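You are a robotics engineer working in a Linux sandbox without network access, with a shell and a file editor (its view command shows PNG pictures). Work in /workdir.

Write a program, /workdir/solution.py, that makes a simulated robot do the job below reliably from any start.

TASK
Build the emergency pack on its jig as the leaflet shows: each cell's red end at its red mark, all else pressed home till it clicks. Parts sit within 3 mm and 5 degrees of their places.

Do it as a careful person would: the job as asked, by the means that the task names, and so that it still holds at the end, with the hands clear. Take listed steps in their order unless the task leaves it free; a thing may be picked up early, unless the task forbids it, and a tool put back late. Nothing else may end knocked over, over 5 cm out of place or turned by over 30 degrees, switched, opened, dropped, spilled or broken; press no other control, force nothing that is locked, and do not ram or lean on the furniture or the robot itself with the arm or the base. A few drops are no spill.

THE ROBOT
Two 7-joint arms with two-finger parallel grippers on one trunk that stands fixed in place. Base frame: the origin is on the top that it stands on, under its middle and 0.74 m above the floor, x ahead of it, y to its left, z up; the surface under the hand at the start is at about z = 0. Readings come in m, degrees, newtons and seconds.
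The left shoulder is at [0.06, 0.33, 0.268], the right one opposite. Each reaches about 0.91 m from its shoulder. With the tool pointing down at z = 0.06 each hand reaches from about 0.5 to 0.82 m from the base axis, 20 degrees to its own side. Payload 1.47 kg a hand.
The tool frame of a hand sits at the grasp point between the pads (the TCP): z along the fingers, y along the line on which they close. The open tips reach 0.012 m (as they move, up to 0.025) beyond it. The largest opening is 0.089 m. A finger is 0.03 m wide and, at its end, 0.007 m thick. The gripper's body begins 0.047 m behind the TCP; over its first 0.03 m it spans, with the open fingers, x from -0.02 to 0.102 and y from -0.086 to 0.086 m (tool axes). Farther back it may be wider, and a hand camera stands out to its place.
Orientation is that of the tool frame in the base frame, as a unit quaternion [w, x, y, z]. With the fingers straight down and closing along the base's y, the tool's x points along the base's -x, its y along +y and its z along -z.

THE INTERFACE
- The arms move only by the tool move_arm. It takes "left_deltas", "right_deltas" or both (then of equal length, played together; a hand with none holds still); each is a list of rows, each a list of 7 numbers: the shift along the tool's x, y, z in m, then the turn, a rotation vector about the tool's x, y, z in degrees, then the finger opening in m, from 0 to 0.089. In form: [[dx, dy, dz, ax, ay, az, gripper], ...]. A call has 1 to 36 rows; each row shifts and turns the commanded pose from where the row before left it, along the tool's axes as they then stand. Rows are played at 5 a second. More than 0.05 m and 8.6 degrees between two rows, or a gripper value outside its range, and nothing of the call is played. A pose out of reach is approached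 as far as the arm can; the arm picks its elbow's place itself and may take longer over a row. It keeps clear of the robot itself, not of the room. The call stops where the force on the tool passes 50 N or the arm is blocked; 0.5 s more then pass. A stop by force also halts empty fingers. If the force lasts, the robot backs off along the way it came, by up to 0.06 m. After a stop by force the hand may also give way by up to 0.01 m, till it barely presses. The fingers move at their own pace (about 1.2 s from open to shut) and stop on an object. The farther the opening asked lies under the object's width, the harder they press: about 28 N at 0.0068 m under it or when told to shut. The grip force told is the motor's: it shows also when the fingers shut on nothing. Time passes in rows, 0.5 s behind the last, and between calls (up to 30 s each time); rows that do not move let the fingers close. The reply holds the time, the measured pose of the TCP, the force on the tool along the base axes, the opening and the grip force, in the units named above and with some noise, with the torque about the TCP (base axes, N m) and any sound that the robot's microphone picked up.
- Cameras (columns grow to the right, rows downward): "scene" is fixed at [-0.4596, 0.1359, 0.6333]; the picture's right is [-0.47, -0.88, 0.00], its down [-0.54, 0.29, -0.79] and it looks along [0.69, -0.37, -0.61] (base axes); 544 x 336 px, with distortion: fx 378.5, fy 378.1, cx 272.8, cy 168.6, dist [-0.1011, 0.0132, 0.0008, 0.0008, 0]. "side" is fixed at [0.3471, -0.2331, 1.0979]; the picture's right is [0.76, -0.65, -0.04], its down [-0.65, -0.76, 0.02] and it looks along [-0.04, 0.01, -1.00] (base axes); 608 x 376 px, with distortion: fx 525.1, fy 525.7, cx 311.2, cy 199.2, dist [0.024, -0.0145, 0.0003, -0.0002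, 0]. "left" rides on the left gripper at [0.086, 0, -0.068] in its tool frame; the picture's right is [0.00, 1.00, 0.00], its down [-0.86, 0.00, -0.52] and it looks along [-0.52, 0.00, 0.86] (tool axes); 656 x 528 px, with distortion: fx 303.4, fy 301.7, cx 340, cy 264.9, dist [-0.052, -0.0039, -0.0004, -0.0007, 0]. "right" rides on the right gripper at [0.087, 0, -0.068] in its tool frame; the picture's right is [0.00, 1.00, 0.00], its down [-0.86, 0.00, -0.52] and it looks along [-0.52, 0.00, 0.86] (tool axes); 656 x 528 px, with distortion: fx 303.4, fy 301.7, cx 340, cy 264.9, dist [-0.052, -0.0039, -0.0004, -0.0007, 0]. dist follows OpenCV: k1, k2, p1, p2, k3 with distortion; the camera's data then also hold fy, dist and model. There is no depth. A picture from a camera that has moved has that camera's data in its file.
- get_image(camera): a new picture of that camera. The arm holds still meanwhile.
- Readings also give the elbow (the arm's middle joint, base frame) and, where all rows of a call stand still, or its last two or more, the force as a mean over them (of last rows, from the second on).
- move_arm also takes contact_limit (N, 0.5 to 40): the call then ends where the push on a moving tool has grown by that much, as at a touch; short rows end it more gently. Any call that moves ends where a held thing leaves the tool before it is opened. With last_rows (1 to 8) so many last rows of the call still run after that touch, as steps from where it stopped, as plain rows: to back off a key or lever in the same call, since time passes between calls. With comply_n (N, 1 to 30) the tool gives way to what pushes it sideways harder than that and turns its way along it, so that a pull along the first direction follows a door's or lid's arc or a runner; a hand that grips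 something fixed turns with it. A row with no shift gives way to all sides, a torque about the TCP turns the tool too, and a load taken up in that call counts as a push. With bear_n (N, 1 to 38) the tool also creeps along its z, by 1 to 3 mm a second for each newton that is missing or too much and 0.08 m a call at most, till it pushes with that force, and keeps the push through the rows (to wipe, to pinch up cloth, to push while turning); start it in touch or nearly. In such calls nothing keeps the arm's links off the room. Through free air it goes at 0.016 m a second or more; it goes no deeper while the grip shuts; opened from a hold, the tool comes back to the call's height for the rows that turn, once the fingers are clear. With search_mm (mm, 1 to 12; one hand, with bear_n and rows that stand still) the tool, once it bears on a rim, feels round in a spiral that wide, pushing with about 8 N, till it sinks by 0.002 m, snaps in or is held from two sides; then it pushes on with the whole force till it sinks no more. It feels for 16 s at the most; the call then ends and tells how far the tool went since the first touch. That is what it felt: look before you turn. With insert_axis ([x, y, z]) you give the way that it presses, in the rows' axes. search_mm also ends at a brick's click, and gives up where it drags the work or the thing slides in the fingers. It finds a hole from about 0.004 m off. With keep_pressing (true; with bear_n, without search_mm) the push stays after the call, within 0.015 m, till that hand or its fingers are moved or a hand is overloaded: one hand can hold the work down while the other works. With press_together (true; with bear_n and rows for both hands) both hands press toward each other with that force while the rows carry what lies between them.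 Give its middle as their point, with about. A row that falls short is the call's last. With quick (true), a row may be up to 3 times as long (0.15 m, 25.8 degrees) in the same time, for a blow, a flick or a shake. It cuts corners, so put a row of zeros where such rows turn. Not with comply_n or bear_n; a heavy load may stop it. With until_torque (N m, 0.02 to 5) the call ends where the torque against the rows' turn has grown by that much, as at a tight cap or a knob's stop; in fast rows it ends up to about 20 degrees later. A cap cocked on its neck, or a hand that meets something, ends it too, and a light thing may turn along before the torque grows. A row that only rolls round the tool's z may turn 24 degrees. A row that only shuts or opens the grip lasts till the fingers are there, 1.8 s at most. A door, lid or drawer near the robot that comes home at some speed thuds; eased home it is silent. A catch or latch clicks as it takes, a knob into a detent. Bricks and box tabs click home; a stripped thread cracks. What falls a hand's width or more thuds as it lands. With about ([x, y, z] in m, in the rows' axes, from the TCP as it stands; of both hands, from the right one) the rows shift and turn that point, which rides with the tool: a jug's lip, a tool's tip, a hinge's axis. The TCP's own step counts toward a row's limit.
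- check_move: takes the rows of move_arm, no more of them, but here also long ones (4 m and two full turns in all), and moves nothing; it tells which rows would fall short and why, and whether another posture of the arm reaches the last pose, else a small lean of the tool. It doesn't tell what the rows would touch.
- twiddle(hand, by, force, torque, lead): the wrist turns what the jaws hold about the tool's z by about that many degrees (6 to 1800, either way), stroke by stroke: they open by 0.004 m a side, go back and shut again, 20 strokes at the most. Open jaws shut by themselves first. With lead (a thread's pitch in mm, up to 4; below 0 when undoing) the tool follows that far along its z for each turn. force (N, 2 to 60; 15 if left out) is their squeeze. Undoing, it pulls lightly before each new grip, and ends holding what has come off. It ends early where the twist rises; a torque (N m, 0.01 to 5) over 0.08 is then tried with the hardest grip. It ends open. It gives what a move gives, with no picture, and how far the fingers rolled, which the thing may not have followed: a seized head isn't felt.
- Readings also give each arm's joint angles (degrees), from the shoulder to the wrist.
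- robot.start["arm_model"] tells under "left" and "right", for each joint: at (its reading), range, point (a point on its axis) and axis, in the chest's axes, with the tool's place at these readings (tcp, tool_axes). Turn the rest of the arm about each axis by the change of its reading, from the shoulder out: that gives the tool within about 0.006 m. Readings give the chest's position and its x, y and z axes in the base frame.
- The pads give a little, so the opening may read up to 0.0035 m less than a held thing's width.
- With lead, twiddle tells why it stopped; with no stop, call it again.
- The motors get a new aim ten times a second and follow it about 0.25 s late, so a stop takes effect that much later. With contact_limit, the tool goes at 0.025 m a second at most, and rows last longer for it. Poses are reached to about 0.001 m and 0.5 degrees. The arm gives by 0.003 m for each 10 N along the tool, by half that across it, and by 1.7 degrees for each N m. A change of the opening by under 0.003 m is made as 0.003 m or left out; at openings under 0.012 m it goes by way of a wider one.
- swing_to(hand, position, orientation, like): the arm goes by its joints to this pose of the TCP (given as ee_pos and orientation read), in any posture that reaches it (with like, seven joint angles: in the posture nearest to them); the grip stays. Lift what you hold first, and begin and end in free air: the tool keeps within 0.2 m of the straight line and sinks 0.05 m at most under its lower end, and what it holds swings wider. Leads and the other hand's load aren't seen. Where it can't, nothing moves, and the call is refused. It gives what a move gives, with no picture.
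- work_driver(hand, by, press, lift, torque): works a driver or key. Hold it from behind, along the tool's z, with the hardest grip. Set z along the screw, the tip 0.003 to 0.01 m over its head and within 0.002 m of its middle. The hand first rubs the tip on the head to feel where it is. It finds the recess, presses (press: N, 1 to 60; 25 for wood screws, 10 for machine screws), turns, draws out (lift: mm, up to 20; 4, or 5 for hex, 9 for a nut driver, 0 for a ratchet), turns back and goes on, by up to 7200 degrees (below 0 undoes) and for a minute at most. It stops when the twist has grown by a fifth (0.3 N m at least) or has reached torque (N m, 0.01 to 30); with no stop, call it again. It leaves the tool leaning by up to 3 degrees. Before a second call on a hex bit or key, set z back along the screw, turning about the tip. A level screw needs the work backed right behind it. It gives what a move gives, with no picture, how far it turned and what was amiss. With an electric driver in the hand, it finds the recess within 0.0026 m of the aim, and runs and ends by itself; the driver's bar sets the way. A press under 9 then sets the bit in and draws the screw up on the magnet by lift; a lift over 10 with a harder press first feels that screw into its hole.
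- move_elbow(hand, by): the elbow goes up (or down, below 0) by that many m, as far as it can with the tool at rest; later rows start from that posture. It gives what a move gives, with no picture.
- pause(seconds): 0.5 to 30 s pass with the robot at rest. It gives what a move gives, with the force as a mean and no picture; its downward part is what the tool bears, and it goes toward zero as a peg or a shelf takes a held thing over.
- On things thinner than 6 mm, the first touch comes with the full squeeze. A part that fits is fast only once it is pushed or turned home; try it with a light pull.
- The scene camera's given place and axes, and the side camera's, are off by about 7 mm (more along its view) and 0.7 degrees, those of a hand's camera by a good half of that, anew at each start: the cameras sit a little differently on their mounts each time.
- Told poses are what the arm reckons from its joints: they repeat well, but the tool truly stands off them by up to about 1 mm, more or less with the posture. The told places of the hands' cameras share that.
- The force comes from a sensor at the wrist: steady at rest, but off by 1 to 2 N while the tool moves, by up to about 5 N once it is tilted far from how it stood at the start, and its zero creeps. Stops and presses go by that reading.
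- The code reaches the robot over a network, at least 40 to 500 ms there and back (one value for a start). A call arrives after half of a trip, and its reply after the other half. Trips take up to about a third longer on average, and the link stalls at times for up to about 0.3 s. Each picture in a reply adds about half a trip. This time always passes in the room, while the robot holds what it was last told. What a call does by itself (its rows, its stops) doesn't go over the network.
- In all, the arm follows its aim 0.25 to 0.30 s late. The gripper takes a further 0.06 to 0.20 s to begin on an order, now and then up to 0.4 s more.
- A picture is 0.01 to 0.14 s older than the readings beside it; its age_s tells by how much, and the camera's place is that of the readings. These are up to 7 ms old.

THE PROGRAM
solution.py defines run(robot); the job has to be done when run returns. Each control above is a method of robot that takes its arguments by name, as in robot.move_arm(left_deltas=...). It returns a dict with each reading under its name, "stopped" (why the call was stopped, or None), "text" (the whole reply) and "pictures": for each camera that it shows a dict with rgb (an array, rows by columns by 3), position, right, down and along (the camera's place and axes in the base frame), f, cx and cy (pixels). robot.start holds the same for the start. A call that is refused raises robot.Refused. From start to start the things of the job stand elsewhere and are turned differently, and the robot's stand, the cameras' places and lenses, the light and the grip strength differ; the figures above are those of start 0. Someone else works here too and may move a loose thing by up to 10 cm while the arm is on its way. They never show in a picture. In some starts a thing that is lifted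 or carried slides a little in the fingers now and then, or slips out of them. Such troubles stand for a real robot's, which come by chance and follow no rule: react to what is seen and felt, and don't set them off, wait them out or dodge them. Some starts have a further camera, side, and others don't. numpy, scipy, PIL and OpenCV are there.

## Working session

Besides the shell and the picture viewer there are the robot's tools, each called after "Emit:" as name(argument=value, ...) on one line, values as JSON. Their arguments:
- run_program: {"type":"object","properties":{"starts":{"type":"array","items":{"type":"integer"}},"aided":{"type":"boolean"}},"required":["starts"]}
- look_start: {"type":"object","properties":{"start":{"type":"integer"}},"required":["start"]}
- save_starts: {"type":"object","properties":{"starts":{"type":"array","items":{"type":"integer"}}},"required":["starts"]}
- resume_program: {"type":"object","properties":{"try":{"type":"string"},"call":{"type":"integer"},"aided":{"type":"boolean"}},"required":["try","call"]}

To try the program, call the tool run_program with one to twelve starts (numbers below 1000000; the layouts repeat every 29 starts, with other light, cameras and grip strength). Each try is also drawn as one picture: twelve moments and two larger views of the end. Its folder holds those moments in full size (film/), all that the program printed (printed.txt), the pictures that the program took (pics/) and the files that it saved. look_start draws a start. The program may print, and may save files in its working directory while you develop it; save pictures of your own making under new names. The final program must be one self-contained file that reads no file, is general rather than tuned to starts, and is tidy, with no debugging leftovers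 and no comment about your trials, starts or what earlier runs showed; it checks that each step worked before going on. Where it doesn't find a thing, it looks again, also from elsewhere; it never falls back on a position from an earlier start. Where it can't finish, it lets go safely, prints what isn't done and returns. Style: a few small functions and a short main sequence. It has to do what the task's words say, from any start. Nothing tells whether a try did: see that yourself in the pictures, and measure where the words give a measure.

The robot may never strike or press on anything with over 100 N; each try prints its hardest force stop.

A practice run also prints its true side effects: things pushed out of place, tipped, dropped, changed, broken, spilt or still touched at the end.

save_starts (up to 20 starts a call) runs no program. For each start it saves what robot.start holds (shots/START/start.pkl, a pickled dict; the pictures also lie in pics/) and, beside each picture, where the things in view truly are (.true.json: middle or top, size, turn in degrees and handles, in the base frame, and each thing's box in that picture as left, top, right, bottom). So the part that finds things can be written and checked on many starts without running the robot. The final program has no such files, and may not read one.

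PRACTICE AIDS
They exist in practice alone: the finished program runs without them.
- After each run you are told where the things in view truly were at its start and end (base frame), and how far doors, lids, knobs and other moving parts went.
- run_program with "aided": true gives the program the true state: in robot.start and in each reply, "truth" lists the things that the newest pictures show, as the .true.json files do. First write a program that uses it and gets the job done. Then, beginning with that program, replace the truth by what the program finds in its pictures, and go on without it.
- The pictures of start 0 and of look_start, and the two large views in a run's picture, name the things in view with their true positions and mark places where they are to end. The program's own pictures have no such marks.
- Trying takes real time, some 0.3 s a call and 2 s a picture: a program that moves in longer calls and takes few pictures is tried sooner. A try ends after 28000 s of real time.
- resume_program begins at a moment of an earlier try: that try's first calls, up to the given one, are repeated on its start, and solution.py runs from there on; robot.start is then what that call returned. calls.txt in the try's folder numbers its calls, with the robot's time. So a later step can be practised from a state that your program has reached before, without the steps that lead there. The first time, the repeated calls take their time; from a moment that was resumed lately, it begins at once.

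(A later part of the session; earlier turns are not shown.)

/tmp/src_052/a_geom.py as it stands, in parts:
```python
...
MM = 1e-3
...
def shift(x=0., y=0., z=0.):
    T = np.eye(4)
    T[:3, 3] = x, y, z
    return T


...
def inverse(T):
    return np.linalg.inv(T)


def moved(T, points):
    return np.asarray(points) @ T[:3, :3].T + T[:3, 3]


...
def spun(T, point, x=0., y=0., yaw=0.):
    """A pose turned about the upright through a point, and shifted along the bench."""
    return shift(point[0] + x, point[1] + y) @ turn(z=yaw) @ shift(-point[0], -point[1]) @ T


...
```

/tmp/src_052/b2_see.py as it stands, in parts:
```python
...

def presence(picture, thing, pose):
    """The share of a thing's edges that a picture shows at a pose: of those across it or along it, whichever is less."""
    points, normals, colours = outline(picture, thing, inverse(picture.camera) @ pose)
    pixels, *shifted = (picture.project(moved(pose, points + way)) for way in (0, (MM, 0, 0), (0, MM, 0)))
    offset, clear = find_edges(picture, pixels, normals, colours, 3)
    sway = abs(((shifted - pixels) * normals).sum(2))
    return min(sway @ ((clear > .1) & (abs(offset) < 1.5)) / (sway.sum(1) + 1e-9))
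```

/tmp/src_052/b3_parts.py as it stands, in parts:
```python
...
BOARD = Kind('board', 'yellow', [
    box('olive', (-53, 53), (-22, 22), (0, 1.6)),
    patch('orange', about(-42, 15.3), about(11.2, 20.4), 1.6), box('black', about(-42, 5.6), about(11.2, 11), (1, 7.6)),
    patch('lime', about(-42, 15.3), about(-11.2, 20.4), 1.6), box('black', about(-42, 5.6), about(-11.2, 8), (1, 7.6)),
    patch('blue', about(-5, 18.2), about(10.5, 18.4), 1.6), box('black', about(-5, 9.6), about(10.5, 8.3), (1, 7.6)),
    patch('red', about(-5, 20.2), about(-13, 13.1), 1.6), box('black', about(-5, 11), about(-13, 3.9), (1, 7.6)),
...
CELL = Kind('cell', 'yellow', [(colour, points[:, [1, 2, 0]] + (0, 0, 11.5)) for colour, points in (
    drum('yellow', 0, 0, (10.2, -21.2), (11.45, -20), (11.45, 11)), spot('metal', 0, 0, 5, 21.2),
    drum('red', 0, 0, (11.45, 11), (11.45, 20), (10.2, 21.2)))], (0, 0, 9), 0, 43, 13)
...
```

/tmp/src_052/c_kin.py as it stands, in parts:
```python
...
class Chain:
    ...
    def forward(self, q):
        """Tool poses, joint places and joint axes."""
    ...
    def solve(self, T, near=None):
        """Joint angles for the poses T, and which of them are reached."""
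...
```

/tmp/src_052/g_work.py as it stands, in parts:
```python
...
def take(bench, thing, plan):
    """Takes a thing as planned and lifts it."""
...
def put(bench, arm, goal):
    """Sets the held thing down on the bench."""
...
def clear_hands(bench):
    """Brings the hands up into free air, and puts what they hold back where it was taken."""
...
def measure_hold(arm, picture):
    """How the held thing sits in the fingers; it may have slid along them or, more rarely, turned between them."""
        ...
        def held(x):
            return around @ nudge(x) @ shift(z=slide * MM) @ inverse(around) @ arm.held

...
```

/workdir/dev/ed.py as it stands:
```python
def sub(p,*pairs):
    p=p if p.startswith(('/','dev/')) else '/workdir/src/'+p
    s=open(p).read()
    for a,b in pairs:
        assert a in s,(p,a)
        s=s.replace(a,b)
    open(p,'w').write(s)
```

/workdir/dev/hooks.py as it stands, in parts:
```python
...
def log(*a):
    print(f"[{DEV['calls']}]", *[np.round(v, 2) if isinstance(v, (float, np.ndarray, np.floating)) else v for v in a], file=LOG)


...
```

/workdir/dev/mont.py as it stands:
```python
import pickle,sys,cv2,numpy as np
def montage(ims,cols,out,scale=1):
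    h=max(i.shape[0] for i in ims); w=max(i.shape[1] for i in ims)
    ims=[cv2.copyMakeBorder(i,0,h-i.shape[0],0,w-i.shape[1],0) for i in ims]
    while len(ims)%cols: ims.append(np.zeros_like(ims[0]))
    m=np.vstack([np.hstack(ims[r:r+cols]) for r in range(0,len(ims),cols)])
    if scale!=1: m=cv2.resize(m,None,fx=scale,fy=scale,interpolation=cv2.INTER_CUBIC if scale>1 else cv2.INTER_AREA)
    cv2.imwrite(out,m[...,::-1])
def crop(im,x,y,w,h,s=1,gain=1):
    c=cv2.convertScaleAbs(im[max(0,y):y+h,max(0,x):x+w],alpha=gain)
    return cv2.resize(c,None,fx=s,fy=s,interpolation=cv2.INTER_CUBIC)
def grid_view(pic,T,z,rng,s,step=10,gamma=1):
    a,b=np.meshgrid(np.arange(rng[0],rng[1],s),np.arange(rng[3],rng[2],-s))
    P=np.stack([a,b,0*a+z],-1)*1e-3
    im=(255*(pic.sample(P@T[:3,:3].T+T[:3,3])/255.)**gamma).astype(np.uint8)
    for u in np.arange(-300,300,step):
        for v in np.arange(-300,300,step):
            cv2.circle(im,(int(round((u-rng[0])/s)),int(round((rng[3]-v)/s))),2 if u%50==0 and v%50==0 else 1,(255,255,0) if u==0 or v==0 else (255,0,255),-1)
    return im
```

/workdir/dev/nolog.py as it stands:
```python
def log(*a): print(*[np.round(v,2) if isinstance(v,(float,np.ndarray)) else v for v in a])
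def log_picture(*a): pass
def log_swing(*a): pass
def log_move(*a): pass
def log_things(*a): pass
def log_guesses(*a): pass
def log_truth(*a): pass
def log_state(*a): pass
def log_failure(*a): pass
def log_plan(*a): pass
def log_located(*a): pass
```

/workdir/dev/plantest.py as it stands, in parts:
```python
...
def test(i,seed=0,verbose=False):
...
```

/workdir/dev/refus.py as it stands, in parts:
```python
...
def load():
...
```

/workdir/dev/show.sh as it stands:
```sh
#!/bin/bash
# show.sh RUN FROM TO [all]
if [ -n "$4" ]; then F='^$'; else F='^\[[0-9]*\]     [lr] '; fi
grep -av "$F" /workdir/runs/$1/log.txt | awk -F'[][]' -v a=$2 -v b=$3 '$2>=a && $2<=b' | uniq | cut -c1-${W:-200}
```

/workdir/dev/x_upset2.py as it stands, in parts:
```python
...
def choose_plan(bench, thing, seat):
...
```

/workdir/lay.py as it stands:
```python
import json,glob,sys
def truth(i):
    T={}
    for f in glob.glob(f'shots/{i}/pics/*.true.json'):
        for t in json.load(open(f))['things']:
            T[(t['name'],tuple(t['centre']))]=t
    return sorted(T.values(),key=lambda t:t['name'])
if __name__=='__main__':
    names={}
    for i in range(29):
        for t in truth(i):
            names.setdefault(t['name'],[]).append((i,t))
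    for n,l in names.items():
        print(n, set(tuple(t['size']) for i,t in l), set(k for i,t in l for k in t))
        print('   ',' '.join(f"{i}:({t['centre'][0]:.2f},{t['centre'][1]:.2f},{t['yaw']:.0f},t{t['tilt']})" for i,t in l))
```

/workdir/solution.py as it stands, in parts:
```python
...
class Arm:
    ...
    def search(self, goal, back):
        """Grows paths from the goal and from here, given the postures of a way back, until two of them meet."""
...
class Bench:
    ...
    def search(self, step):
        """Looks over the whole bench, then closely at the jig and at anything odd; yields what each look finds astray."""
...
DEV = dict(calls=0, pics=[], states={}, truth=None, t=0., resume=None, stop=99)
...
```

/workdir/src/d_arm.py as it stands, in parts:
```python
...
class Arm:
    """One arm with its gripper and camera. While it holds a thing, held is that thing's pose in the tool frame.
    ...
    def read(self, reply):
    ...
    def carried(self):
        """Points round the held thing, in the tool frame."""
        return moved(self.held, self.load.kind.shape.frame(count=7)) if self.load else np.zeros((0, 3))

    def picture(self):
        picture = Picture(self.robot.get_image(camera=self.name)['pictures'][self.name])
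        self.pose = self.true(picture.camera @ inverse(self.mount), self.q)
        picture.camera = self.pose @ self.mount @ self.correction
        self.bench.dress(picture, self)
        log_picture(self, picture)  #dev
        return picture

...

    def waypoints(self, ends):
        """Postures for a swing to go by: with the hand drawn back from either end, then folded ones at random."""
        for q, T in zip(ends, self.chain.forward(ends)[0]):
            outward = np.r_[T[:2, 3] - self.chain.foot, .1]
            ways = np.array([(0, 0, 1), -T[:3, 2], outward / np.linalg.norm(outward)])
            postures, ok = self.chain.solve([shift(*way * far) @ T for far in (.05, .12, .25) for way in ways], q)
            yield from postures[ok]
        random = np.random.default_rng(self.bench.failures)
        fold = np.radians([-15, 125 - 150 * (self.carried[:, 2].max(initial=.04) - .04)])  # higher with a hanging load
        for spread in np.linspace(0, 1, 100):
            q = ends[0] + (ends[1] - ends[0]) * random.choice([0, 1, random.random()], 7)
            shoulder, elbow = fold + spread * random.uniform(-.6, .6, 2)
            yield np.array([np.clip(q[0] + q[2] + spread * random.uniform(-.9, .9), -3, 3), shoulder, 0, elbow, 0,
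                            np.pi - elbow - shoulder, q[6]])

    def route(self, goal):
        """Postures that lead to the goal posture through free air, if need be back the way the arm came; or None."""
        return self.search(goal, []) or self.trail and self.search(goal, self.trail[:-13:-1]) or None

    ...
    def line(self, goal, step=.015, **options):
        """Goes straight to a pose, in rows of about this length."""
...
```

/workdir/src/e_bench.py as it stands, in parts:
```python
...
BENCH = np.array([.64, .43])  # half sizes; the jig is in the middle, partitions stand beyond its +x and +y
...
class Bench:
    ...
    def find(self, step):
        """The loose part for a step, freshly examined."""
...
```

View /workdir/view/a.png

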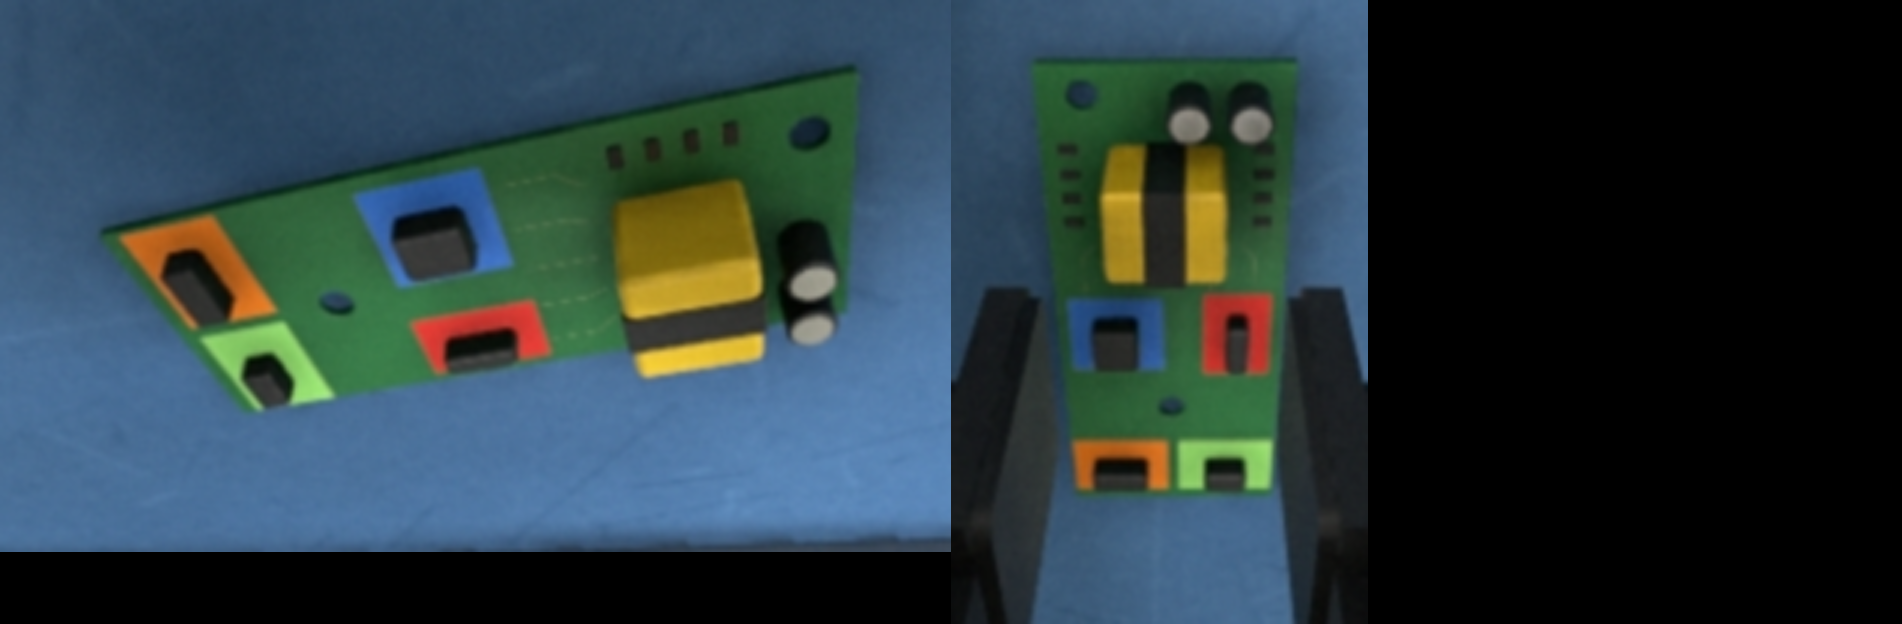

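```bash
cd /workdir && W=200 dev/show.sh 055_start200 187 192 all | grep -v stray; W=200 dev/show.sh 055_start200 205 209 all | grep -v stray; W=200 dev/show.sh 055_start200 223 239 all | grep -v stray; cat > dev/x_board.py <<'E'
def fit_part(bench, step):
    seat = bench.seat(step)
    for n in range(20):
        BOARD.hold[2] = (8, 5)[n % 2] * MM
        try:
            clear_hands(bench)
            thing = next(t for t in bench.loose if t.kind is BOARD)
            if thing.stray or not n:
                thing = bench.find(step)
            plan = choose_plan(bench, thing, seat)
            take(bench, thing, plan)
            arm = plan.arm
            if plan.purpose != 'seat':
                put(bench, arm, plan.goal); thing.stray = True
                continue
            arm.line(shift(0, .03, 0) @ arm.aim); arm.line(shift(0, -.03, 0) @ arm.aim)
            measure_hold(arm, arm.picture())
            put(bench, arm, spun(thing.pose, thing.middle, yaw=7 * (-1) ** (n // 3)))
            log('RESULT', n, BOARD.hold[2] * 1e3, 'ok')
        except Trouble as e:
            log('RESULT', n, BOARD.hold[2] * 1e3, e)
    raise SystemExit
E
python3 dev/build.py maxfail=9 stop=2 resume=052_start200:85 extra=dev/x_board.py
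```

```text
[187]     r 1 [ 0.96 -0.36 11.97]  z 56.77 e [ 0.3 -0.2 -0.1] F [0.3 0.4 0.3] w 31.7 0.1 
[187] truth charger board [-0.11 -0.94  0.6 ] yaw 104.0 104.41 tilt 0
[188]     r 6 [ 0.  0. 24.] {'contact_limit': 6} z 32.17 e [0.2 0.1 0.5] F [-0.1  0.7  0.2] w 31.7 0.0 
[189]     r 1 [0. 0. 0.]  z 32.37 e [0.3 0.1 0.3] F [-0.1  0.4  0.2] w 20.0 27.7 
[190]     r 3 [ -0.  -0. -36.]  z 68.47 e [ 0.1 -0.4  0.2] F [ 0.5  0.1 -0.3] w 20.0 27.8 
[191] FAILURE 4 the board slipped out of the fingers
[192]     r 1 [0. 0. 0.]  z 172.87 e [0.3 0.3 0.1] F [0.3 0.5 0. ] w 88.7 0.1 
[205]     r 1 [ 0.57 -0.42 11.97]  z 56.07 e [0.2 0.5 0.6] F [-0.2  0.5 -0.2] w 32.4 0.2 
[205] truth charger board [-0.36 -1.34  0.6 ] yaw 77.0 77.01 tilt 0
[206]     r 7 [ 0.  0. 24.] {'contact_limit': 6} z 31.97 e [-0.   0.   0.7] F [0.2 0.3 0. ] w 32.4 0.1 
[207]     r 1 [0. 0. 0.]  z 32.27 e [-0.   0.   0.4] F [ 0.1 -0.1  0.5] w 20.0 28.2 
[208]     r 3 [ -0.  -0. -36.]  z 68.57 e [-0.1 -0.   0.1] F [ 0.3  0.3 -0.3] w 0.0 14.8 stopped in row 3 (right hand): the held thing left the tool; the commanded pose is now the measured one
[208] FAILURE 5 the board slipped out of the fingers
[209]     r 3 [ -0.01  -0.   -31.43] {'contact_limit': 15} z 100.17 e [-0.2  0.2 -0.2] F [ 0.1  0.3 -0.1] w 0.0 20.5 
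[223]     r 1 [ 0.24 -0.32 11.97]  z 55.97 e [-0.2  0.4  0.7] F [-0.2  0.4  0.1] w 32.4 0.1 
[223] truth charger board [-0.45 -0.17  0.6 ] yaw 78.0 77.88 tilt 0
[224]     r 7 [ 0. -0. 24.] {'contact_limit': 6} z 32.47 e [-0.2  0.4  0.2] F [-0.6  0.2 -0.1] w 32.4 0.1 
[225]     r 1 [0. 0. 0.]  z 32.67 e [-0.2  0.4  0. ] F [-0.4  0.1  0. ] w 20.0 28.1 
[226]     r 3 [ -0.   0. -36.]  z 69.07 e [ 0.2 -0.  -0.4] F [ 0.2  0.1 -0.4] w 20.0 27.9 
[229] hold [-0.42  0.29  0.05] [ 0.   -0.    0.15] 0.59
[229] parent [-0.21 -0.03 -0.58 -0.    0.01 -0.13  0.    0.    0.    0.    0.    0.  ] 0.99
[230]     r 1 [ 0.17 -0.22  0.5 ]  z 76.27 e [-0.4 -0.2 -0.1] F [ 0.1  0.1 -0.1] w 20.0 27.8 
[231]     r 5 [ 0.03  0.02 18.5 ] {'contact_limit': 5} z 56.97 e [-0.1 -0.   0.7] F [-0.2  0.4 -0.2] w 20.0 28.2 
[231] aim [-0.09 -0.04 -8.83] [-0.05  0.1   0.07]
[232]     r 12 [ 0.02  0.01 11.5 ] {'contact_limit': 3} z 48.77 e [-0.4 -0.6 -2.6] F [0.3 0.5 0.7] w 20.0 27.7 stopped in row 12 (right hand): touch
[232] touch [-0.44 -0.55 -0.62]
[233]     r 8 [-0.   0.   0.4] {'bear_n': 18} z 48.67 e [ 0.  -0.  -0.3] F [-2.  -2.7 18.3] w 20.0 27.7 
[233] home [-0.44 -0.55 -0.52] [-0.05  0.1  -0.01]
[234]     r 8 [-0.   0.   0.4] {'bear_n': 2} z 48.77 e [ 1.8  1.2 -0.5] F [1.9 1.3 2.1] w 20.0 28.3 
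[235] hold [ 0.01 -0.01 -0.3 ] [ 0.   -0.    0.02] 0.6
[235] engaged [-0.96 -1.56  0.58]
[236]     r 1 [0. 0. 0.]  z 46.97 e [1.1 1.1 1.8] F [0.4 0.3 0.3] w 30.1 0.0 
[237]     r 1 [-2.94 -2.24 -2.77]  z 49.87 e [-0.   0.  -0.2] F [-0.1  0.4  0. ] w 30.1 0.1 
[238]     r 3 [  0.  -0. -36.]  z 86.17 e [-0.3 -0.1 -0.5] F [-0.4 -0.2  0.4] w 30.1 0.0 
[239] sits [-0.04 -0.2  -0.54  0.1  -0.13 -0.13] [-0.66 -0.52 -0.48  0.47 -0.04  0.03] 0.77
[239] truth charger board [-0.66 -0.81  0.6 ] yaw -87.0 -86.57 tilt 0
[239] STATE 2 fuse t 494.7 cpu 76.18
[239] END t 494.7 cpu 76.18
2323 lines
```

Emit:
resume_program(try="052_start200", call=85, aided=true)

```text
start 200: the program ran to its end; ended at 718 s after 335 calls; force stops 0; side effects: none; picture: runs/056_start200/film.png
truly, at the start (base frame, m): white pack case middle [0.199, 0.174, 0.008], turned 109.0 degrees; charger board middle [0.417, 0.395, 0.01], turned -93.0 degrees; yellow cell middle [0.245, -0.141, 0.015], turned -87.0 degrees; yellow cell middle [0.248, -0.189, 0.015], turned -87.0 degrees; yellow cell middle [0.251, -0.237, 0.015], turned -87.0 degrees; blue relay middle [0.406, 0.267, 0.009], turned 86.0 degrees; red fuse middle [0.232, 0.359, 0.006], turned -30.0 degrees; orange mains terminal middle [0.288, 0.477, 0.007], turned -19.0 degrees; green lamp terminal middle [0.31, 0.278, 0.007], turned 72.0 degrees; cord grip middle [0.446, 0.235, 0.006], turned 131.0 degrees; cord grip middle [0.419, 0.048, 0.006], turned -12.0 degrees; long pack lid middle [0.389, -0.158, 0.015], turned 170.0 degrees; grey terminal cover middle [0.457, -0.272, 0.015], turned -147.0 degrees; red test button middle [0.135, -0.082, 0.007], turned 149.0 degrees; green charge lens middle [0.198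, -0.03, 0.007], turned -101.0 degrees; emergency pack leaflet middle [0.627, 0.126, 0.133], turned -95.0 degrees
truly, at the end (base frame, m): white pack case middle [0.342, 0.076, 0.018], turned -87.0 degrees; charger board middle [0.425, 0.408, 0.01], turned -94.0 degrees; yellow cell middle [0.245, -0.141, 0.015], turned -87.0 degrees; yellow cell middle [0.248, -0.189, 0.015], turned -87.0 degrees; yellow cell middle [0.251, -0.237, 0.015], turned -87.0 degrees; blue relay middle [0.406, 0.267, 0.009], turned 86.0 degrees; red fuse middle [0.232, 0.359, 0.006], turned -30.0 degrees; orange mains terminal middle [0.288, 0.477, 0.007], turned -19.0 degrees; green lamp terminal middle [0.31, 0.278, 0.007], turned 72.0 degrees; cord grip middle [0.446, 0.235, 0.006], turned 131.0 degrees; cord grip middle [0.419, 0.048, 0.006], turned -12.0 degrees; long pack lid middle [0.389, -0.158, 0.015], turned 170.0 degrees; grey terminal cover middle [0.457, -0.272, 0.015], turned -147.0 degrees; red test button middle [0.135, -0.082, 0.007], turned 149.0 degrees; green charge lens middle [0.198, -0.03, 0.007], turned -101.0 degrees; emergency pack leaflet middle [0.627, 0.126, 0.133], turned -95.0 degrees
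calls 420 t 717.9 cpu 36
```

```bash
cd /workdir && grep -a "RESULT\|hold\|Error" $(ls -d runs/* | tail -1)/log.txt | cut -c1-120
```

```text
[101] hold [0.05 0.18 0.52] [ 0. -0. -0.] 0.64
[106] RESULT 0 8.0 ok
[117] hold [ 0.08  0.08 -0.03] [-0.   0.  -0.3] 0.68
[122] RESULT 1 5.0 ok
[133] hold [0.04 0.53 0.54] [-0. -0. -0.] 0.66
[138] RESULT 2 8.0 ok
[149] hold [ 0.08 -0.    0.57] [ 0.   -0.   -0.12] 0.62
[154] RESULT 3 5.0 ok
[165] hold [ 0.22  0.32 -0.12] [ 0.    0.   -0.22] 0.67
[170] RESULT 4 8.0 ok
[181] hold [ 0.43  0.03 -0.22] [ 0.    0.   -0.16] 0.6
[186] RESULT 5 5.0 ok
[194] RESULT 6 8.0 the board slipped out of the fingers
[215] hold [0.3  0.1  0.08] [-0.    0.   -0.07] 0.61
[220] RESULT 7 5.0 ok
[230] RESULT 8 8.0 the board slipped out of the fingers
[251] hold [0.07 0.4  0.38] [0.   0.   0.06] 0.65
[256] RESULT 9 5.0 ok
[267] hold [ 0.1   0.12 -0.04] [ 0.    0.   -0.34] 0.64
[272] RESULT 10 8.0 ok
[283] hold [0.38 0.22 0.01] [-0.   0.   0.1] 0.6
[288] RESULT 11 5.0 ok
[299] hold [ 0.07  0.21 -0.15] [ 0.    0.   -0.26] 0.68
[304] RESULT 12 8.0 ok
[313] RESULT 13 5.0 the board slipped out of the fingers
[334] hold [0.09 0.39 0.04] [0.   0.   0.02] 0.63
[339] RESULT 14 8.0 ok
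[350] hold [ 0.33 -0.   -0.23] [-0.    0.   -0.05] 0.6
[355] RESULT 15 5.0 ok
[366] hold [ 0.33 -0.16 -0.04] [ 0.   -0.   -0.18] 0.63
[371] RESULT 16 8.0 ok
[382] hold [-0.11  0.38 -0.23] [ 0.   -0.    0.19] 0.67
[387] RESULT 17 5.0 ok
[399] hold [-0.14 -0.04 -0.11] [0.   0.   0.28] 0.8
[404] RESULT 18 8.0 ok
[415] hold [-0.02 -0.31 -0.12] [ 0.   -0.    0.17] 0.81
[420] RESULT 19 5.0 ok
```

```bash
cd /workdir && cat dev/plantest.py
```

```text
import sys
from lib import *
Arm.picture=lambda self:None
def test(i,seed=0,verbose=False):
    B=true_bench(i,np.random.default_rng(seed) if seed else None); out=[]; t0=time.process_time()
    for st in STEPS:
        B.failures=0; seat=B.parent(st).pose@st.seat; s=st.kind.name[:4]+':'
        thing=next((t for t in B.loose if t.kind is st.kind),None)
        if thing is None:
            B.seated.append(Thing(st.kind,seat)); continue
        for n in range(5):
            stage='look'
            try:
                for a in B.arms:
                    if a.load: a.load=None
                B.close_look(thing)
                stage='plan'; plan=choose_plan(B,thing,seat); arm=plan.arm
                stage='take'; arm.other.park(); arm.grip(plan.width+SLACK); thing.pose=plan.pose; hover(arm,thing.pose@plan.grasp,LIFT)
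                arm.opening=0.; arm.load,arm.held,arm.holding=thing,inverse(plan.grasp),(0,0); B.loose.remove(thing); B.bare|=B.footprint(thing)
                try:
                    if plan.goal is None:
                        stage='seat'; top=max(moved(t.pose,t.kind.shape.corners)[:,2].max() for t in (B.jig,*B.seated))
                        hover(arm,seat@plan.grasp,top+.012-seat[2,3]); arm.load=None; thing.pose=seat; B.seated.append(thing); s+=f'S{arm.name[0]}{plan.cost:.0f}'; break
                    stage='put'; hover(arm,plan.goal@plan.grasp,LIFT)
                except Trouble:
                    B.loose.append(thing); raise
                arm.load=None; B.loose.append(thing); g=plan.goal
                tip=plan.purpose=='tip'
                if tip:
                    T=g@plan.grasp@turn(y=90+(TIP_TO-TIP_FROM))@inverse(plan.grasp); T=resting(thing.kind.shape,T)[0]
                    thing.pose=shift(*moved(g,thing.kind.shape.middle)[:2])@T
                else: thing.pose=g
                s+=('T' if tip else 'M')+arm.name[0]+('' if tip else f'({np.degrees(np.arcsin((g@plan.grasp)[2,0])):.0f})')
            except Trouble as e:
                B.failures+=1; s+=f'[{stage}]'
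                if verbose: print(st.kind.name,stage,e,thing.middle.round(3))
        else:
            s+='FAIL'; B.loose.remove(thing); thing.pose=seat; B.seated.append(thing)
        out.append(s)
    print(i,' '.join(o for o in out if verbose or '[' in o or 'M' in o or o[-1] not in '012'),'swings',B.robot.n,'cpu',round(time.process_time()-t0),flush=True)
if __name__=='__main__':
    for i in sys.argv[2:]: test(int(i),int(sys.argv[1]))
```

```bash
cd /workdir && cat > dev/carrystat.py <<'E'
from plantest import *
import lib,io
lib.log=lambda *a:None
_route=Arm.route; S=[]
def route(self,goal):
    p=_route(self,goal)
    if p and self.load:
        qs=[self.q,*p]; H=[];E=[];V=[]
        for a,b in zip(qs,qs[1:]):
            n=int(np.degrees(abs(b-a).max())/4.5)+2
            q=np.r_[np.linspace(a,b,n),[b]*7]
            m=(self.chain.forward(q)[0]@self.held@np.r_[self.load.kind.shape.middle,1])[:,:3]
            H+=list(m[:,2]); E+=list((BENCH-abs(moved(inverse(self.bench.jig.pose),m)[:,:2])).min(1)); V+=list(np.linalg.norm(np.diff(m[:,:2],axis=0),axis=1)*10)
        S.append((self.load.kind is CELL,len(p),len(H)/10,max(H),np.mean(H),min(E),max(V)))
    return p
Arm.route=route
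for i in sys.argv[1:]: test(int(i),0)
S=np.array(S)
for s in (S,S[S[:,0]>0]):
    print(len(s),'segments,time,maxH,meanH,edge,maxV'); print(np.percentile(s[:,1:],[2,10,50,75,90,98],axis=0).round(2))
E
(OMP_NUM_THREADS=1 python3 dev/carrystat.py 0 1 2 3 5 19 | cut -c1-200 > /tmp/c1 &  OMP_NUM_THREADS=1 python3 dev/carrystat.py 21 22 23 25 26 28 | cut -c1-200 > /tmp/c2; wait; cat /tmp/c1 /tmp/c2)
```

```text
0 case:Sr4 fuse:Mr(-20)TrSr0 gree:Mr(-20)TrSr0 oran:Mr(-0)TrSl1 swings 145 cpu 23
1 fuse:Ml(-0)TlSl1 swings 133 cpu 13
2 fuse:Mr(-20)TrSr0 cord:Mr(-0)TrSr0 cord:Mr(-30)TlSl0 swings 148 cpu 18
3 gree:Mr(-20)TrSr0 cord:Ml(-30)TlSl0 cord:Ml(-0)TlSl0 swings 139 cpu 18
5  swings 122 cpu 12
19 fuse:Mr(10)TrSr0 gree:Ml(-40)TlSl0 cord:Ml(-0)TlSl0 cove:Ml(-20)Sl0 swings 154 cpu 24
133 segments,time,maxH,meanH,edge,maxV
[[1.   1.4  0.06 0.05 0.18 0.03]
 [2.   2.5  0.08 0.07 0.22 0.07]
 [2.   3.7  0.1  0.08 0.31 0.16]
 [2.   5.4  0.17 0.12 0.32 0.24]
 [2.   7.2  0.29 0.17 0.35 0.33]
 [3.   9.44 0.3  0.18 0.39 0.39]]
18 segments,time,maxH,meanH,edge,maxV
[[1.   1.33 0.06 0.06 0.32 0.06]
 [1.   1.47 0.06 0.06 0.32 0.07]
 [2.   2.5  0.1  0.08 0.32 0.3 ]
 [2.   5.28 0.1  0.08 0.32 0.36]
 [2.   5.4  0.1  0.08 0.32 0.38]
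 [2.   5.53 0.14 0.1  0.32 0.45]]
21 cove:Mr(20)Sr0 swings 124 cpu 11
22  swings 149 cpu 18
23 gree:Mr(-0)TrSr0 swings 127 cpu 11
25 gree:Ml(-30)TlSl0 cord:Ml(-20)TlSl0 swings 131 cpu 13
26 fuse:Ml(-30)TlSl0 cord:Ml(-0)TlSl0 swings 136 cpu 15
28 fuse:Mr(10)TrSr0 cord:Ml(-0)TlSl0 cove:Ml(30)Sl0 swings 140 cpu 19
128 segments,time,maxH,meanH,edge,maxV
[[1.   2.07 0.06 0.06 0.18 0.05]
 [2.   2.57 0.09 0.07 0.23 0.06]
 [2.   4.6  0.12 0.09 0.31 0.13]
 [2.   5.43 0.17 0.12 0.32 0.21]
 [2.   6.66 0.29 0.17 0.35 0.31]
 [3.   8.28 0.3  0.18 0.39 0.36]]
18 segments,time,maxH,meanH,edge,maxV
[[1.   1.74 0.06 0.06 0.32 0.06]
 [1.7  2.4  0.09 0.07 0.32 0.06]
 [2.   3.   0.1  0.08 0.32 0.2 ]
 [2.   5.38 0.1  0.08 0.32 0.29]
 [2.   5.43 0.1  0.08 0.32 0.36]
 [2.   5.63 0.1  0.08 0.32 0.39]]
```

```bash
cd /workdir && ./r <<'E'
from ed import *
sub('d_arm.py',
('''        for q, T in zip(ends, self.chain.forward(ends)[0]):
            outward = np.r_[T[:2, 3] - self.chain.foot, .1]
            ways = np.array([(0, 0, 1), -T[:3, 2], outward / np.linalg.norm(outward)])
            postures, ok = self.chain.solve([shift(*way * far) @ T for far in (.05, .12, .25) for way in ways], q)
''','''        distances = (.02, .05, .08, .12, .25) if self.load else (.05, .12, .25)  # a load is carried low
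        for far, (q, T) in itertools.product(distances, zip(ends, self.chain.forward(ends)[0])):
            outward = np.r_[T[:2, 3] - self.chain.foot, .1]
            ways = np.array([(0, 0, 1), -T[:3, 2], outward / np.linalg.norm(outward)])
            postures, ok = self.chain.solve([shift(*way * far) @ T for way in ways], q)
'''))
E
(OMP_NUM_THREADS=1 python3 dev/carrystat.py 0 1 2 3 5 19 | cut -c1-200 > /tmp/c1 &  OMP_NUM_THREADS=1 python3 dev/carrystat.py 21 22 23 25 26 28 | cut -c1-200 > /tmp/c2; wait; cat /tmp/c1 /tmp/c2)
```

```text
0 case:Sr4 fuse:Mr(-20)TrSr0 gree:Mr(-20)TrSr0 oran:Mr(-0)TrSl1 swings 154 cpu 33
1 fuse:Ml(-0)TlSl1 swings 137 cpu 21
2 fuse:Mr(-20)TrSr0 cord:Mr(-0)TrSr0 cord:Mr(-30)TlSl0 swings 155 cpu 23
3 gree:Mr(-20)TrSr0 cord:Ml(-30)TlSl0 cord:Ml(-0)TlSl0 swings 147 cpu 24
5  swings 127 cpu 15
19 fuse:Mr(10)TrSr0 gree:Ml(-40)TlSl0 cord:Ml(-0)TlSl0 cove:Ml(-20)Sl0 swings 167 cpu 26
133 segments,time,maxH,meanH,edge,maxV
[[1.   1.4  0.05 0.05 0.17 0.03]
 [2.   2.32 0.06 0.06 0.22 0.07]
 [2.   3.6  0.09 0.07 0.31 0.17]
 [2.   5.4  0.12 0.09 0.32 0.25]
 [3.   7.2  0.28 0.15 0.35 0.32]
 [3.   9.47 0.29 0.16 0.39 0.46]]
18 segments,time,maxH,meanH,edge,maxV
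[[1.   1.33 0.06 0.06 0.32 0.06]
 [1.   1.47 0.06 0.06 0.32 0.07]
 [2.   2.55 0.07 0.07 0.32 0.3 ]
 [2.   5.28 0.1  0.08 0.32 0.35]
 [2.   5.4  0.1  0.08 0.32 0.43]
 [2.   5.53 0.11 0.09 0.32 0.48]]
21 cove:Mr(20)Sr0 swings 133 cpu 17
22  swings 158 cpu 28
23 gree:Mr(-0)TrSr0 swings 135 cpu 16
25 gree:Ml(-30)TlSl0 cord:Ml(-20)TlSl0 swings 142 cpu 19
26 fuse:Ml(-30)TlSl0 cord:Ml(-0)TlSl0 swings 141 cpu 21
28 fuse:Mr(10)TrSr0 cord:Ml(-0)TlSl0 cove:Ml(30)Sl0 swings 154 cpu 22
128 segments,time,maxH,meanH,edge,maxV
[[1.   1.96 0.06 0.05 0.19 0.05]
 [2.   2.4  0.06 0.06 0.23 0.06]
 [2.   4.6  0.1  0.08 0.31 0.14]
 [2.   5.72 0.13 0.09 0.32 0.22]
 [3.   6.93 0.2  0.13 0.35 0.3 ]
 [3.   8.23 0.29 0.17 0.39 0.37]]
18 segments,time,maxH,meanH,edge,maxV
[[1.   1.71 0.06 0.06 0.32 0.06]
 [1.7  2.3  0.07 0.06 0.32 0.06]
 [2.   2.9  0.07 0.07 0.32 0.2 ]
 [2.   5.38 0.1  0.08 0.32 0.3 ]
 [2.   5.43 0.1  0.08 0.32 0.36]
 [2.66 6.16 0.1  0.08 0.32 0.39]]
```

```bash
cd /workdir && python3 - <<'E'
s=open('/workdir/src/d_arm.py').read()
a=s.index('    def waypoints(self, ends):'); b=s.index('    def route(self, goal):')
s=s[:a]+'''    def folded(self, ends):
        """Postures between two ends with the hand raised and pointing down, ever more at random."""
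        random = np.random.default_rng(self.bench.failures)
        fold = np.radians([-15, 125 - 150 * (self.carried[:, 2].max(initial=.04) - .04)])  # higher with a hanging load
        for spread in np.linspace(0, 1, 100):
            q = ends[0] + (ends[1] - ends[0]) * random.choice([0, 1, random.random()], 7)
            shoulder, elbow = fold + spread * random.uniform(-.6, .6, 2)
            yield np.array([np.clip(q[0] + q[2] + spread * random.uniform(-.9, .9), -3, 3), shoulder, 0, elbow, 0,
                            np.pi - elbow - shoulder, q[6]])

    def waypoints(self, ends):
        """Postures for a swing to go by: drawn back from either end, then folded. A load is kept low if it can be."""
        tools, distances = self.chain.forward(ends)[0], (.02, .05, .08, .12) if self.load else (.05, .12, .25)
        for far, (q, T) in itertools.product(distances, zip(ends, tools)):
            outward = np.r_[T[:2, 3] - self.chain.foot, .1]
            ways = np.array([(0, 0, 1), -T[:3, 2], outward / np.linalg.norm(outward)])
            yield from itertools.compress(*self.chain.solve([shift(*way * far) @ T for way in ways], q))
        folded = np.array(list(self.folded(ends)))
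        if self.load:
            lowered = self.chain.forward(folded[::3])[0]
            lowered[:, 2, 3] = tools[:, 2, 3].max() + .03
            yield from itertools.compress(*self.chain.solve(lowered, folded[::3]))
        yield from folded

'''+s[b:]
open('/workdir/src/d_arm.py','w').write(s)
E
(OMP_NUM_THREADS=1 python3 dev/carrystat.py 0 1 2 3 5 19 | cut -c1-200 > /tmp/c1 &  OMP_NUM_THREADS=1 python3 dev/carrystat.py 21 22 23 25 26 28 | cut -c1-200 > /tmp/c2; wait; cat /tmp/c1 /tmp/c2)
```

```text
0 case:Sr4 fuse:Mr(-20)TrSr0 gree:Mr(-20)TrSr0 oran:Mr(-0)TrSl1 swings 157 cpu 32
1 fuse:Ml(-0)TlSl1 swings 137 cpu 26
2 fuse:Mr(-20)TrSr0 cord:Mr(-0)TrSr0 cord:Mr(-30)TlSl0 swings 155 cpu 23
3 gree:Mr(-20)TrSr0 cord:Ml(-30)TlSl0 cord:Ml(-0)TlSl0 swings 147 cpu 26
5  swings 126 cpu 19
19 fuse:Mr(10)TrSr0 gree:Ml(-40)TlSl0 cord:Ml(-0)TlSl0 cove:Ml(-20)Sl0 swings 169 cpu 28
133 segments,time,maxH,meanH,edge,maxV
[[1.   1.4  0.05 0.05 0.13 0.03]
 [2.   2.32 0.06 0.06 0.22 0.07]
 [2.   3.6  0.09 0.07 0.31 0.19]
 [2.   5.6  0.12 0.09 0.32 0.27]
 [3.   7.28 0.17 0.11 0.35 0.34]
 [3.36 9.2  0.26 0.14 0.39 0.4 ]]
18 segments,time,maxH,meanH,edge,maxV
[[1.   1.33 0.06 0.06 0.32 0.06]
 [1.   1.47 0.06 0.06 0.32 0.07]
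 [2.   2.55 0.07 0.07 0.32 0.3 ]
 [2.   5.28 0.1  0.08 0.32 0.35]
 [2.   5.4  0.1  0.08 0.32 0.43]
 [2.   5.53 0.11 0.09 0.32 0.48]]
21 cove:Mr(20)Sr0 swings 133 cpu 15
22  swings 158 cpu 29
23 gree:Mr(-0)TrSr0 swings 135 cpu 17
25 gree:Ml(-30)TlSl0 cord:Ml(-20)TlSl0 swings 142 cpu 20
26 fuse:Ml(-30)TlSl0 cord:Ml(-0)TlSl0 swings 140 cpu 25
28 fuse:Mr(10)TrSr0 cord:Ml(-0)TlSl0 cove:Ml(30)Sl0 swings 153 cpu 23
128 segments,time,maxH,meanH,edge,maxV
[[1.   1.96 0.06 0.05 0.17 0.05]
 [2.   2.4  0.06 0.06 0.23 0.06]
 [2.   4.45 0.09 0.08 0.31 0.16]
 [2.   5.8  0.12 0.09 0.32 0.23]
 [3.   7.13 0.16 0.11 0.35 0.31]
 [3.   8.79 0.26 0.15 0.39 0.38]]
18 segments,time,maxH,meanH,edge,maxV
[[1.   1.71 0.06 0.06 0.32 0.06]
 [1.7  2.3  0.07 0.06 0.32 0.06]
 [2.   2.9  0.07 0.07 0.32 0.2 ]
 [2.   5.38 0.1  0.08 0.32 0.3 ]
 [2.   5.43 0.1  0.08 0.32 0.36]
 [2.66 6.16 0.1  0.08 0.32 0.39]]
```

```bash
cd /workdir && cat dev/build.py && python3 - <<'E'
import re
s=open('/workdir/src/b2_see.py').read().replace('\n\n\n\ndef presence','\n\n\ndef presence'); open('/workdir/src/b2_see.py','w').write(s)
E
cat > dev/lint.py <<'E'
import ast,re,collections
s=open('/workdir/solution.py').read(); t=ast.parse(s); L=s.split('\n')
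print('lines',len(L),'over 120:',sum(len(l)>120 for l in L),'max',max(map(len,L)))
words=collections.Counter(re.findall(r'[A-Za-z_]\w*',s))
for n in ast.walk(t):
    if isinstance(n,(ast.FunctionDef,ast.ClassDef)) and words[n.name]<2: print('unused',n.name)
    if isinstance(n,ast.FunctionDef):
        st={x.id for x in ast.walk(n) if isinstance(x,ast.Name) and isinstance(x.ctx,ast.Store)}|{a.arg for a in n.args.args}
        ld={x.id for x in ast.walk(n) if isinstance(x,ast.Name) and isinstance(x.ctx,ast.Load)}
        if st-ld-{'_','self'}: print('unused in',n.name,st-ld-{'_','self'})
        if n.end_lineno-n.lineno>24: print('long',n.name,n.end_lineno-n.lineno+1)
for n in t.body:
    if isinstance(n,ast.Assign):
        for x in ast.walk(n.targets[0]):
            if isinstance(x,ast.Name) and words[x.id]<2: print('unused',x.id)
at=collections.defaultdict(set)
for n in ast.walk(t):
    if isinstance(n,ast.Attribute): at[n.attr].add(type(n.ctx).__name__)
print('stored only',[k for k,v in at.items() if v=={'Store'}])
print('blank runs',[s[:m.start()].count('\n') for m in re.finditer(r'\n\n\n\n',s)],'dev',[l for l in L if re.search(r'\blog\w*\(|#dev|DEV',l) and 'np.log' not in l])
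E
python3 dev/build.py final && python3 dev/lint.py && awk 'length>120 {print FNR": "$0}' solution.py
```

```text
"""build.py [final] [resume=RUN:CALL] [stop=N] [extra=file]"""
import sys,glob,pickle,zlib,base64,re
opts=dict((a.split('=')+[''])[:2] for a in sys.argv[1:])
s=''.join(open(f).read() for f in sorted(glob.glob('/workdir/src/*.py'))).rstrip()+'\n'
if 'final' in opts:
    s=''.join(l for l in s.splitlines(True) if not l.rstrip().endswith('#dev'))
else:
    if 'extra' in opts: s+='\n\n'+open(opts['extra']).read()
    s+=open('/workdir/dev/hooks.py').read()
    if 'resume' in opts:
        r,c=opts['resume'].split(':'); D=pickle.load(open(glob.glob(f'/workdir/runs/{r}*/dev.pkl')[0],'rb'))
        c=int(c)
        if c not in D['states']:
            g=D['states'][max(k for k in D['states'] if k<=c)] if any(k<=c for k in D['states']) else D['start']
            D['states'][c]=dict([p for p in D['pics'] if p['call']==c][0],seen=g['seen'],bare=g['bare'])
        s+=f"\nDEV['resume'] = {base64.b64encode(zlib.compress(pickle.dumps((int(c),D['states'][int(c)]))))!r}\n"
    if 'maxfail' in opts: s+=f"DEV['maxfail'] = {opts['maxfail']}\n"
    if 'top' in opts: s+=f"DEV['top'] = {opts['top'].split(',')}\n"
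    if 'drop' in opts: s+=f"DEV['drop'] = {opts['drop']!r}\n"
    if 'stop' in opts: s+=f"DEV['stop'] = {opts['stop']}\n"
compile(s,'solution.py','exec')
open('/workdir/solution.py','w').write(s); print(len(s.splitlines()),'lines')
2069 lines
lines 2070 over 120: 26 max 128
long adjust 32
long locate 28
long with_goal 26
long take 26
unused run
long search 30
long dress 27
unused in find_jig {'attempt'}
unused in examine {'guesses'}
stored only []
blank runs [] dev []
223:         self.camera[:3, :3] = Rotation.from_matrix(np.transpose([data['right'], data['down'], data['along']])).as_matrix()
408:     """The share of a thing's edges that a picture shows at a pose: of those across it or along it, whichever is less."""
449:     pieces = [drum(colour, 0, 0, (7.3, 3), (7.9, 3.8), (7.9, 11.7), (5.8, 13.8)), drum(colour, 0, 0, (stem, 0), (stem, 3))]
499:     (x, y, z) for x, y in ((-14.1, -11.9), (14.1, -11.9), (0, 13.8)) for z in (29.9, 29.95)]))], (0, 0, 10), 0, 58, 7, True)
685:             fits = [settle(Thing(kind, spun(rough.pose, rough.middle, yaw=yaw)), pictures, (12, 8, 4)) for yaw in (0, 30, 60)]
750:         flat = climb(lambda poses: rate(poses @ rest), planar(*middle[:2], range(0, 360, 6)), .2 * kind.shape.size[0], 6)[0]
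766:         poses.extend(tumble(rate, np.concatenate([straight, *anyhow]), kind.shape, random)[:6 if colour == kind.mark else 3])
894:     centres = [shoulder + s * upper + out * aside[:, 1] for s, out in ((0, .065), (.3, .06), (.3, 0), (.55, 0), (.8, 0))]
1038:         return [CLUTTER], [thing.block() for thing in self.bench.things], self.bench.fixed + self.other.blocks(self.other.q)
1041:         """The clearance of postures from each group of obstacles and from the upper arm; links need less than the hand."""
1044:         return np.min([(own, clearance(hand, blocks), 2.5 * clearance(links[:, 4:], blocks, .016)) for blocks in groups], 1)
1221:     return np.array([shift(*target) @ down(yaw, pitch) @ shift(*-aim) for yaw in range(0, 360, 20) for pitch in pitches])
1226:     return sum(3 * (sights @ (picture.eye - target) / np.linalg.norm(picture.eye - target)) ** 4 for picture in pictures)
1241:         self.grid = np.stack(np.meshgrid(*[np.arange(SQUARE / 2 - half, half, SQUARE) for half in BENCH], [0]), -1)[:, :, 0]
1366:             worth = np.minimum(work, .55) + np.minimum(mate, .8) - .05 * abs(q[:, 0] - q[work.argmin(), 0]) + .1 * q[:, 3]
1472:         unseen = ~self.seen & (feet < .9) & ~self.under(self.tall, .015) & (abs(self.grid[..., :2]) < BENCH - .02).all(2)
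1477:         target = squares[np.unravel_index(np.argmax(worth * np.exp(-np.linalg.norm(squares - near, axis=2) / .15)), feet.shape)]
1574:         """Looks over the whole bench, then closely at the jig and at anything odd; yields what each look finds astray."""
1677:             tilt = np.where(room > 3 * MM, np.arccos([.999 * righted(thing, grasp, width)[2, 2] for grasp in grasps]), 9)
1698:             tools = [pinch(moved(frame, middle + (along * stride, 0, 0)), level + skew + side, pitch, floor + higher * MM,
1701:             yield from best_grasps('move', bench, thing, tools, width, abs(ways[:, 1:]) @ (1 / 40, .6, .25) + 1.5 * askew)
1706:     return sorted(seating_plans(bench, thing, seat) if thing.upright else righting(bench, thing), key=lambda plan: plan.cost)
1735:     dislike += 4 * (.15 - clearance(balls_at(places + (0, 0, .1)), bench.tall, .15)) + 8 * np.maximum(0, .15 - places[:, 0])
1736:     keep = np.flatnonzero(room > 0)[np.argsort((dislike + (.6 + bench.failures) * random.random(len(spots)))[room > 0])[:200]]
1756:         yield from sorted(direct + [plan._replace(cost=plan.cost + 1) for plan in moves[:6]], key=lambda plan: plan.cost)
1974:     """Whether a part gives two signs out of three: its click, its look from an arm above it, its height to the touch."""
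```

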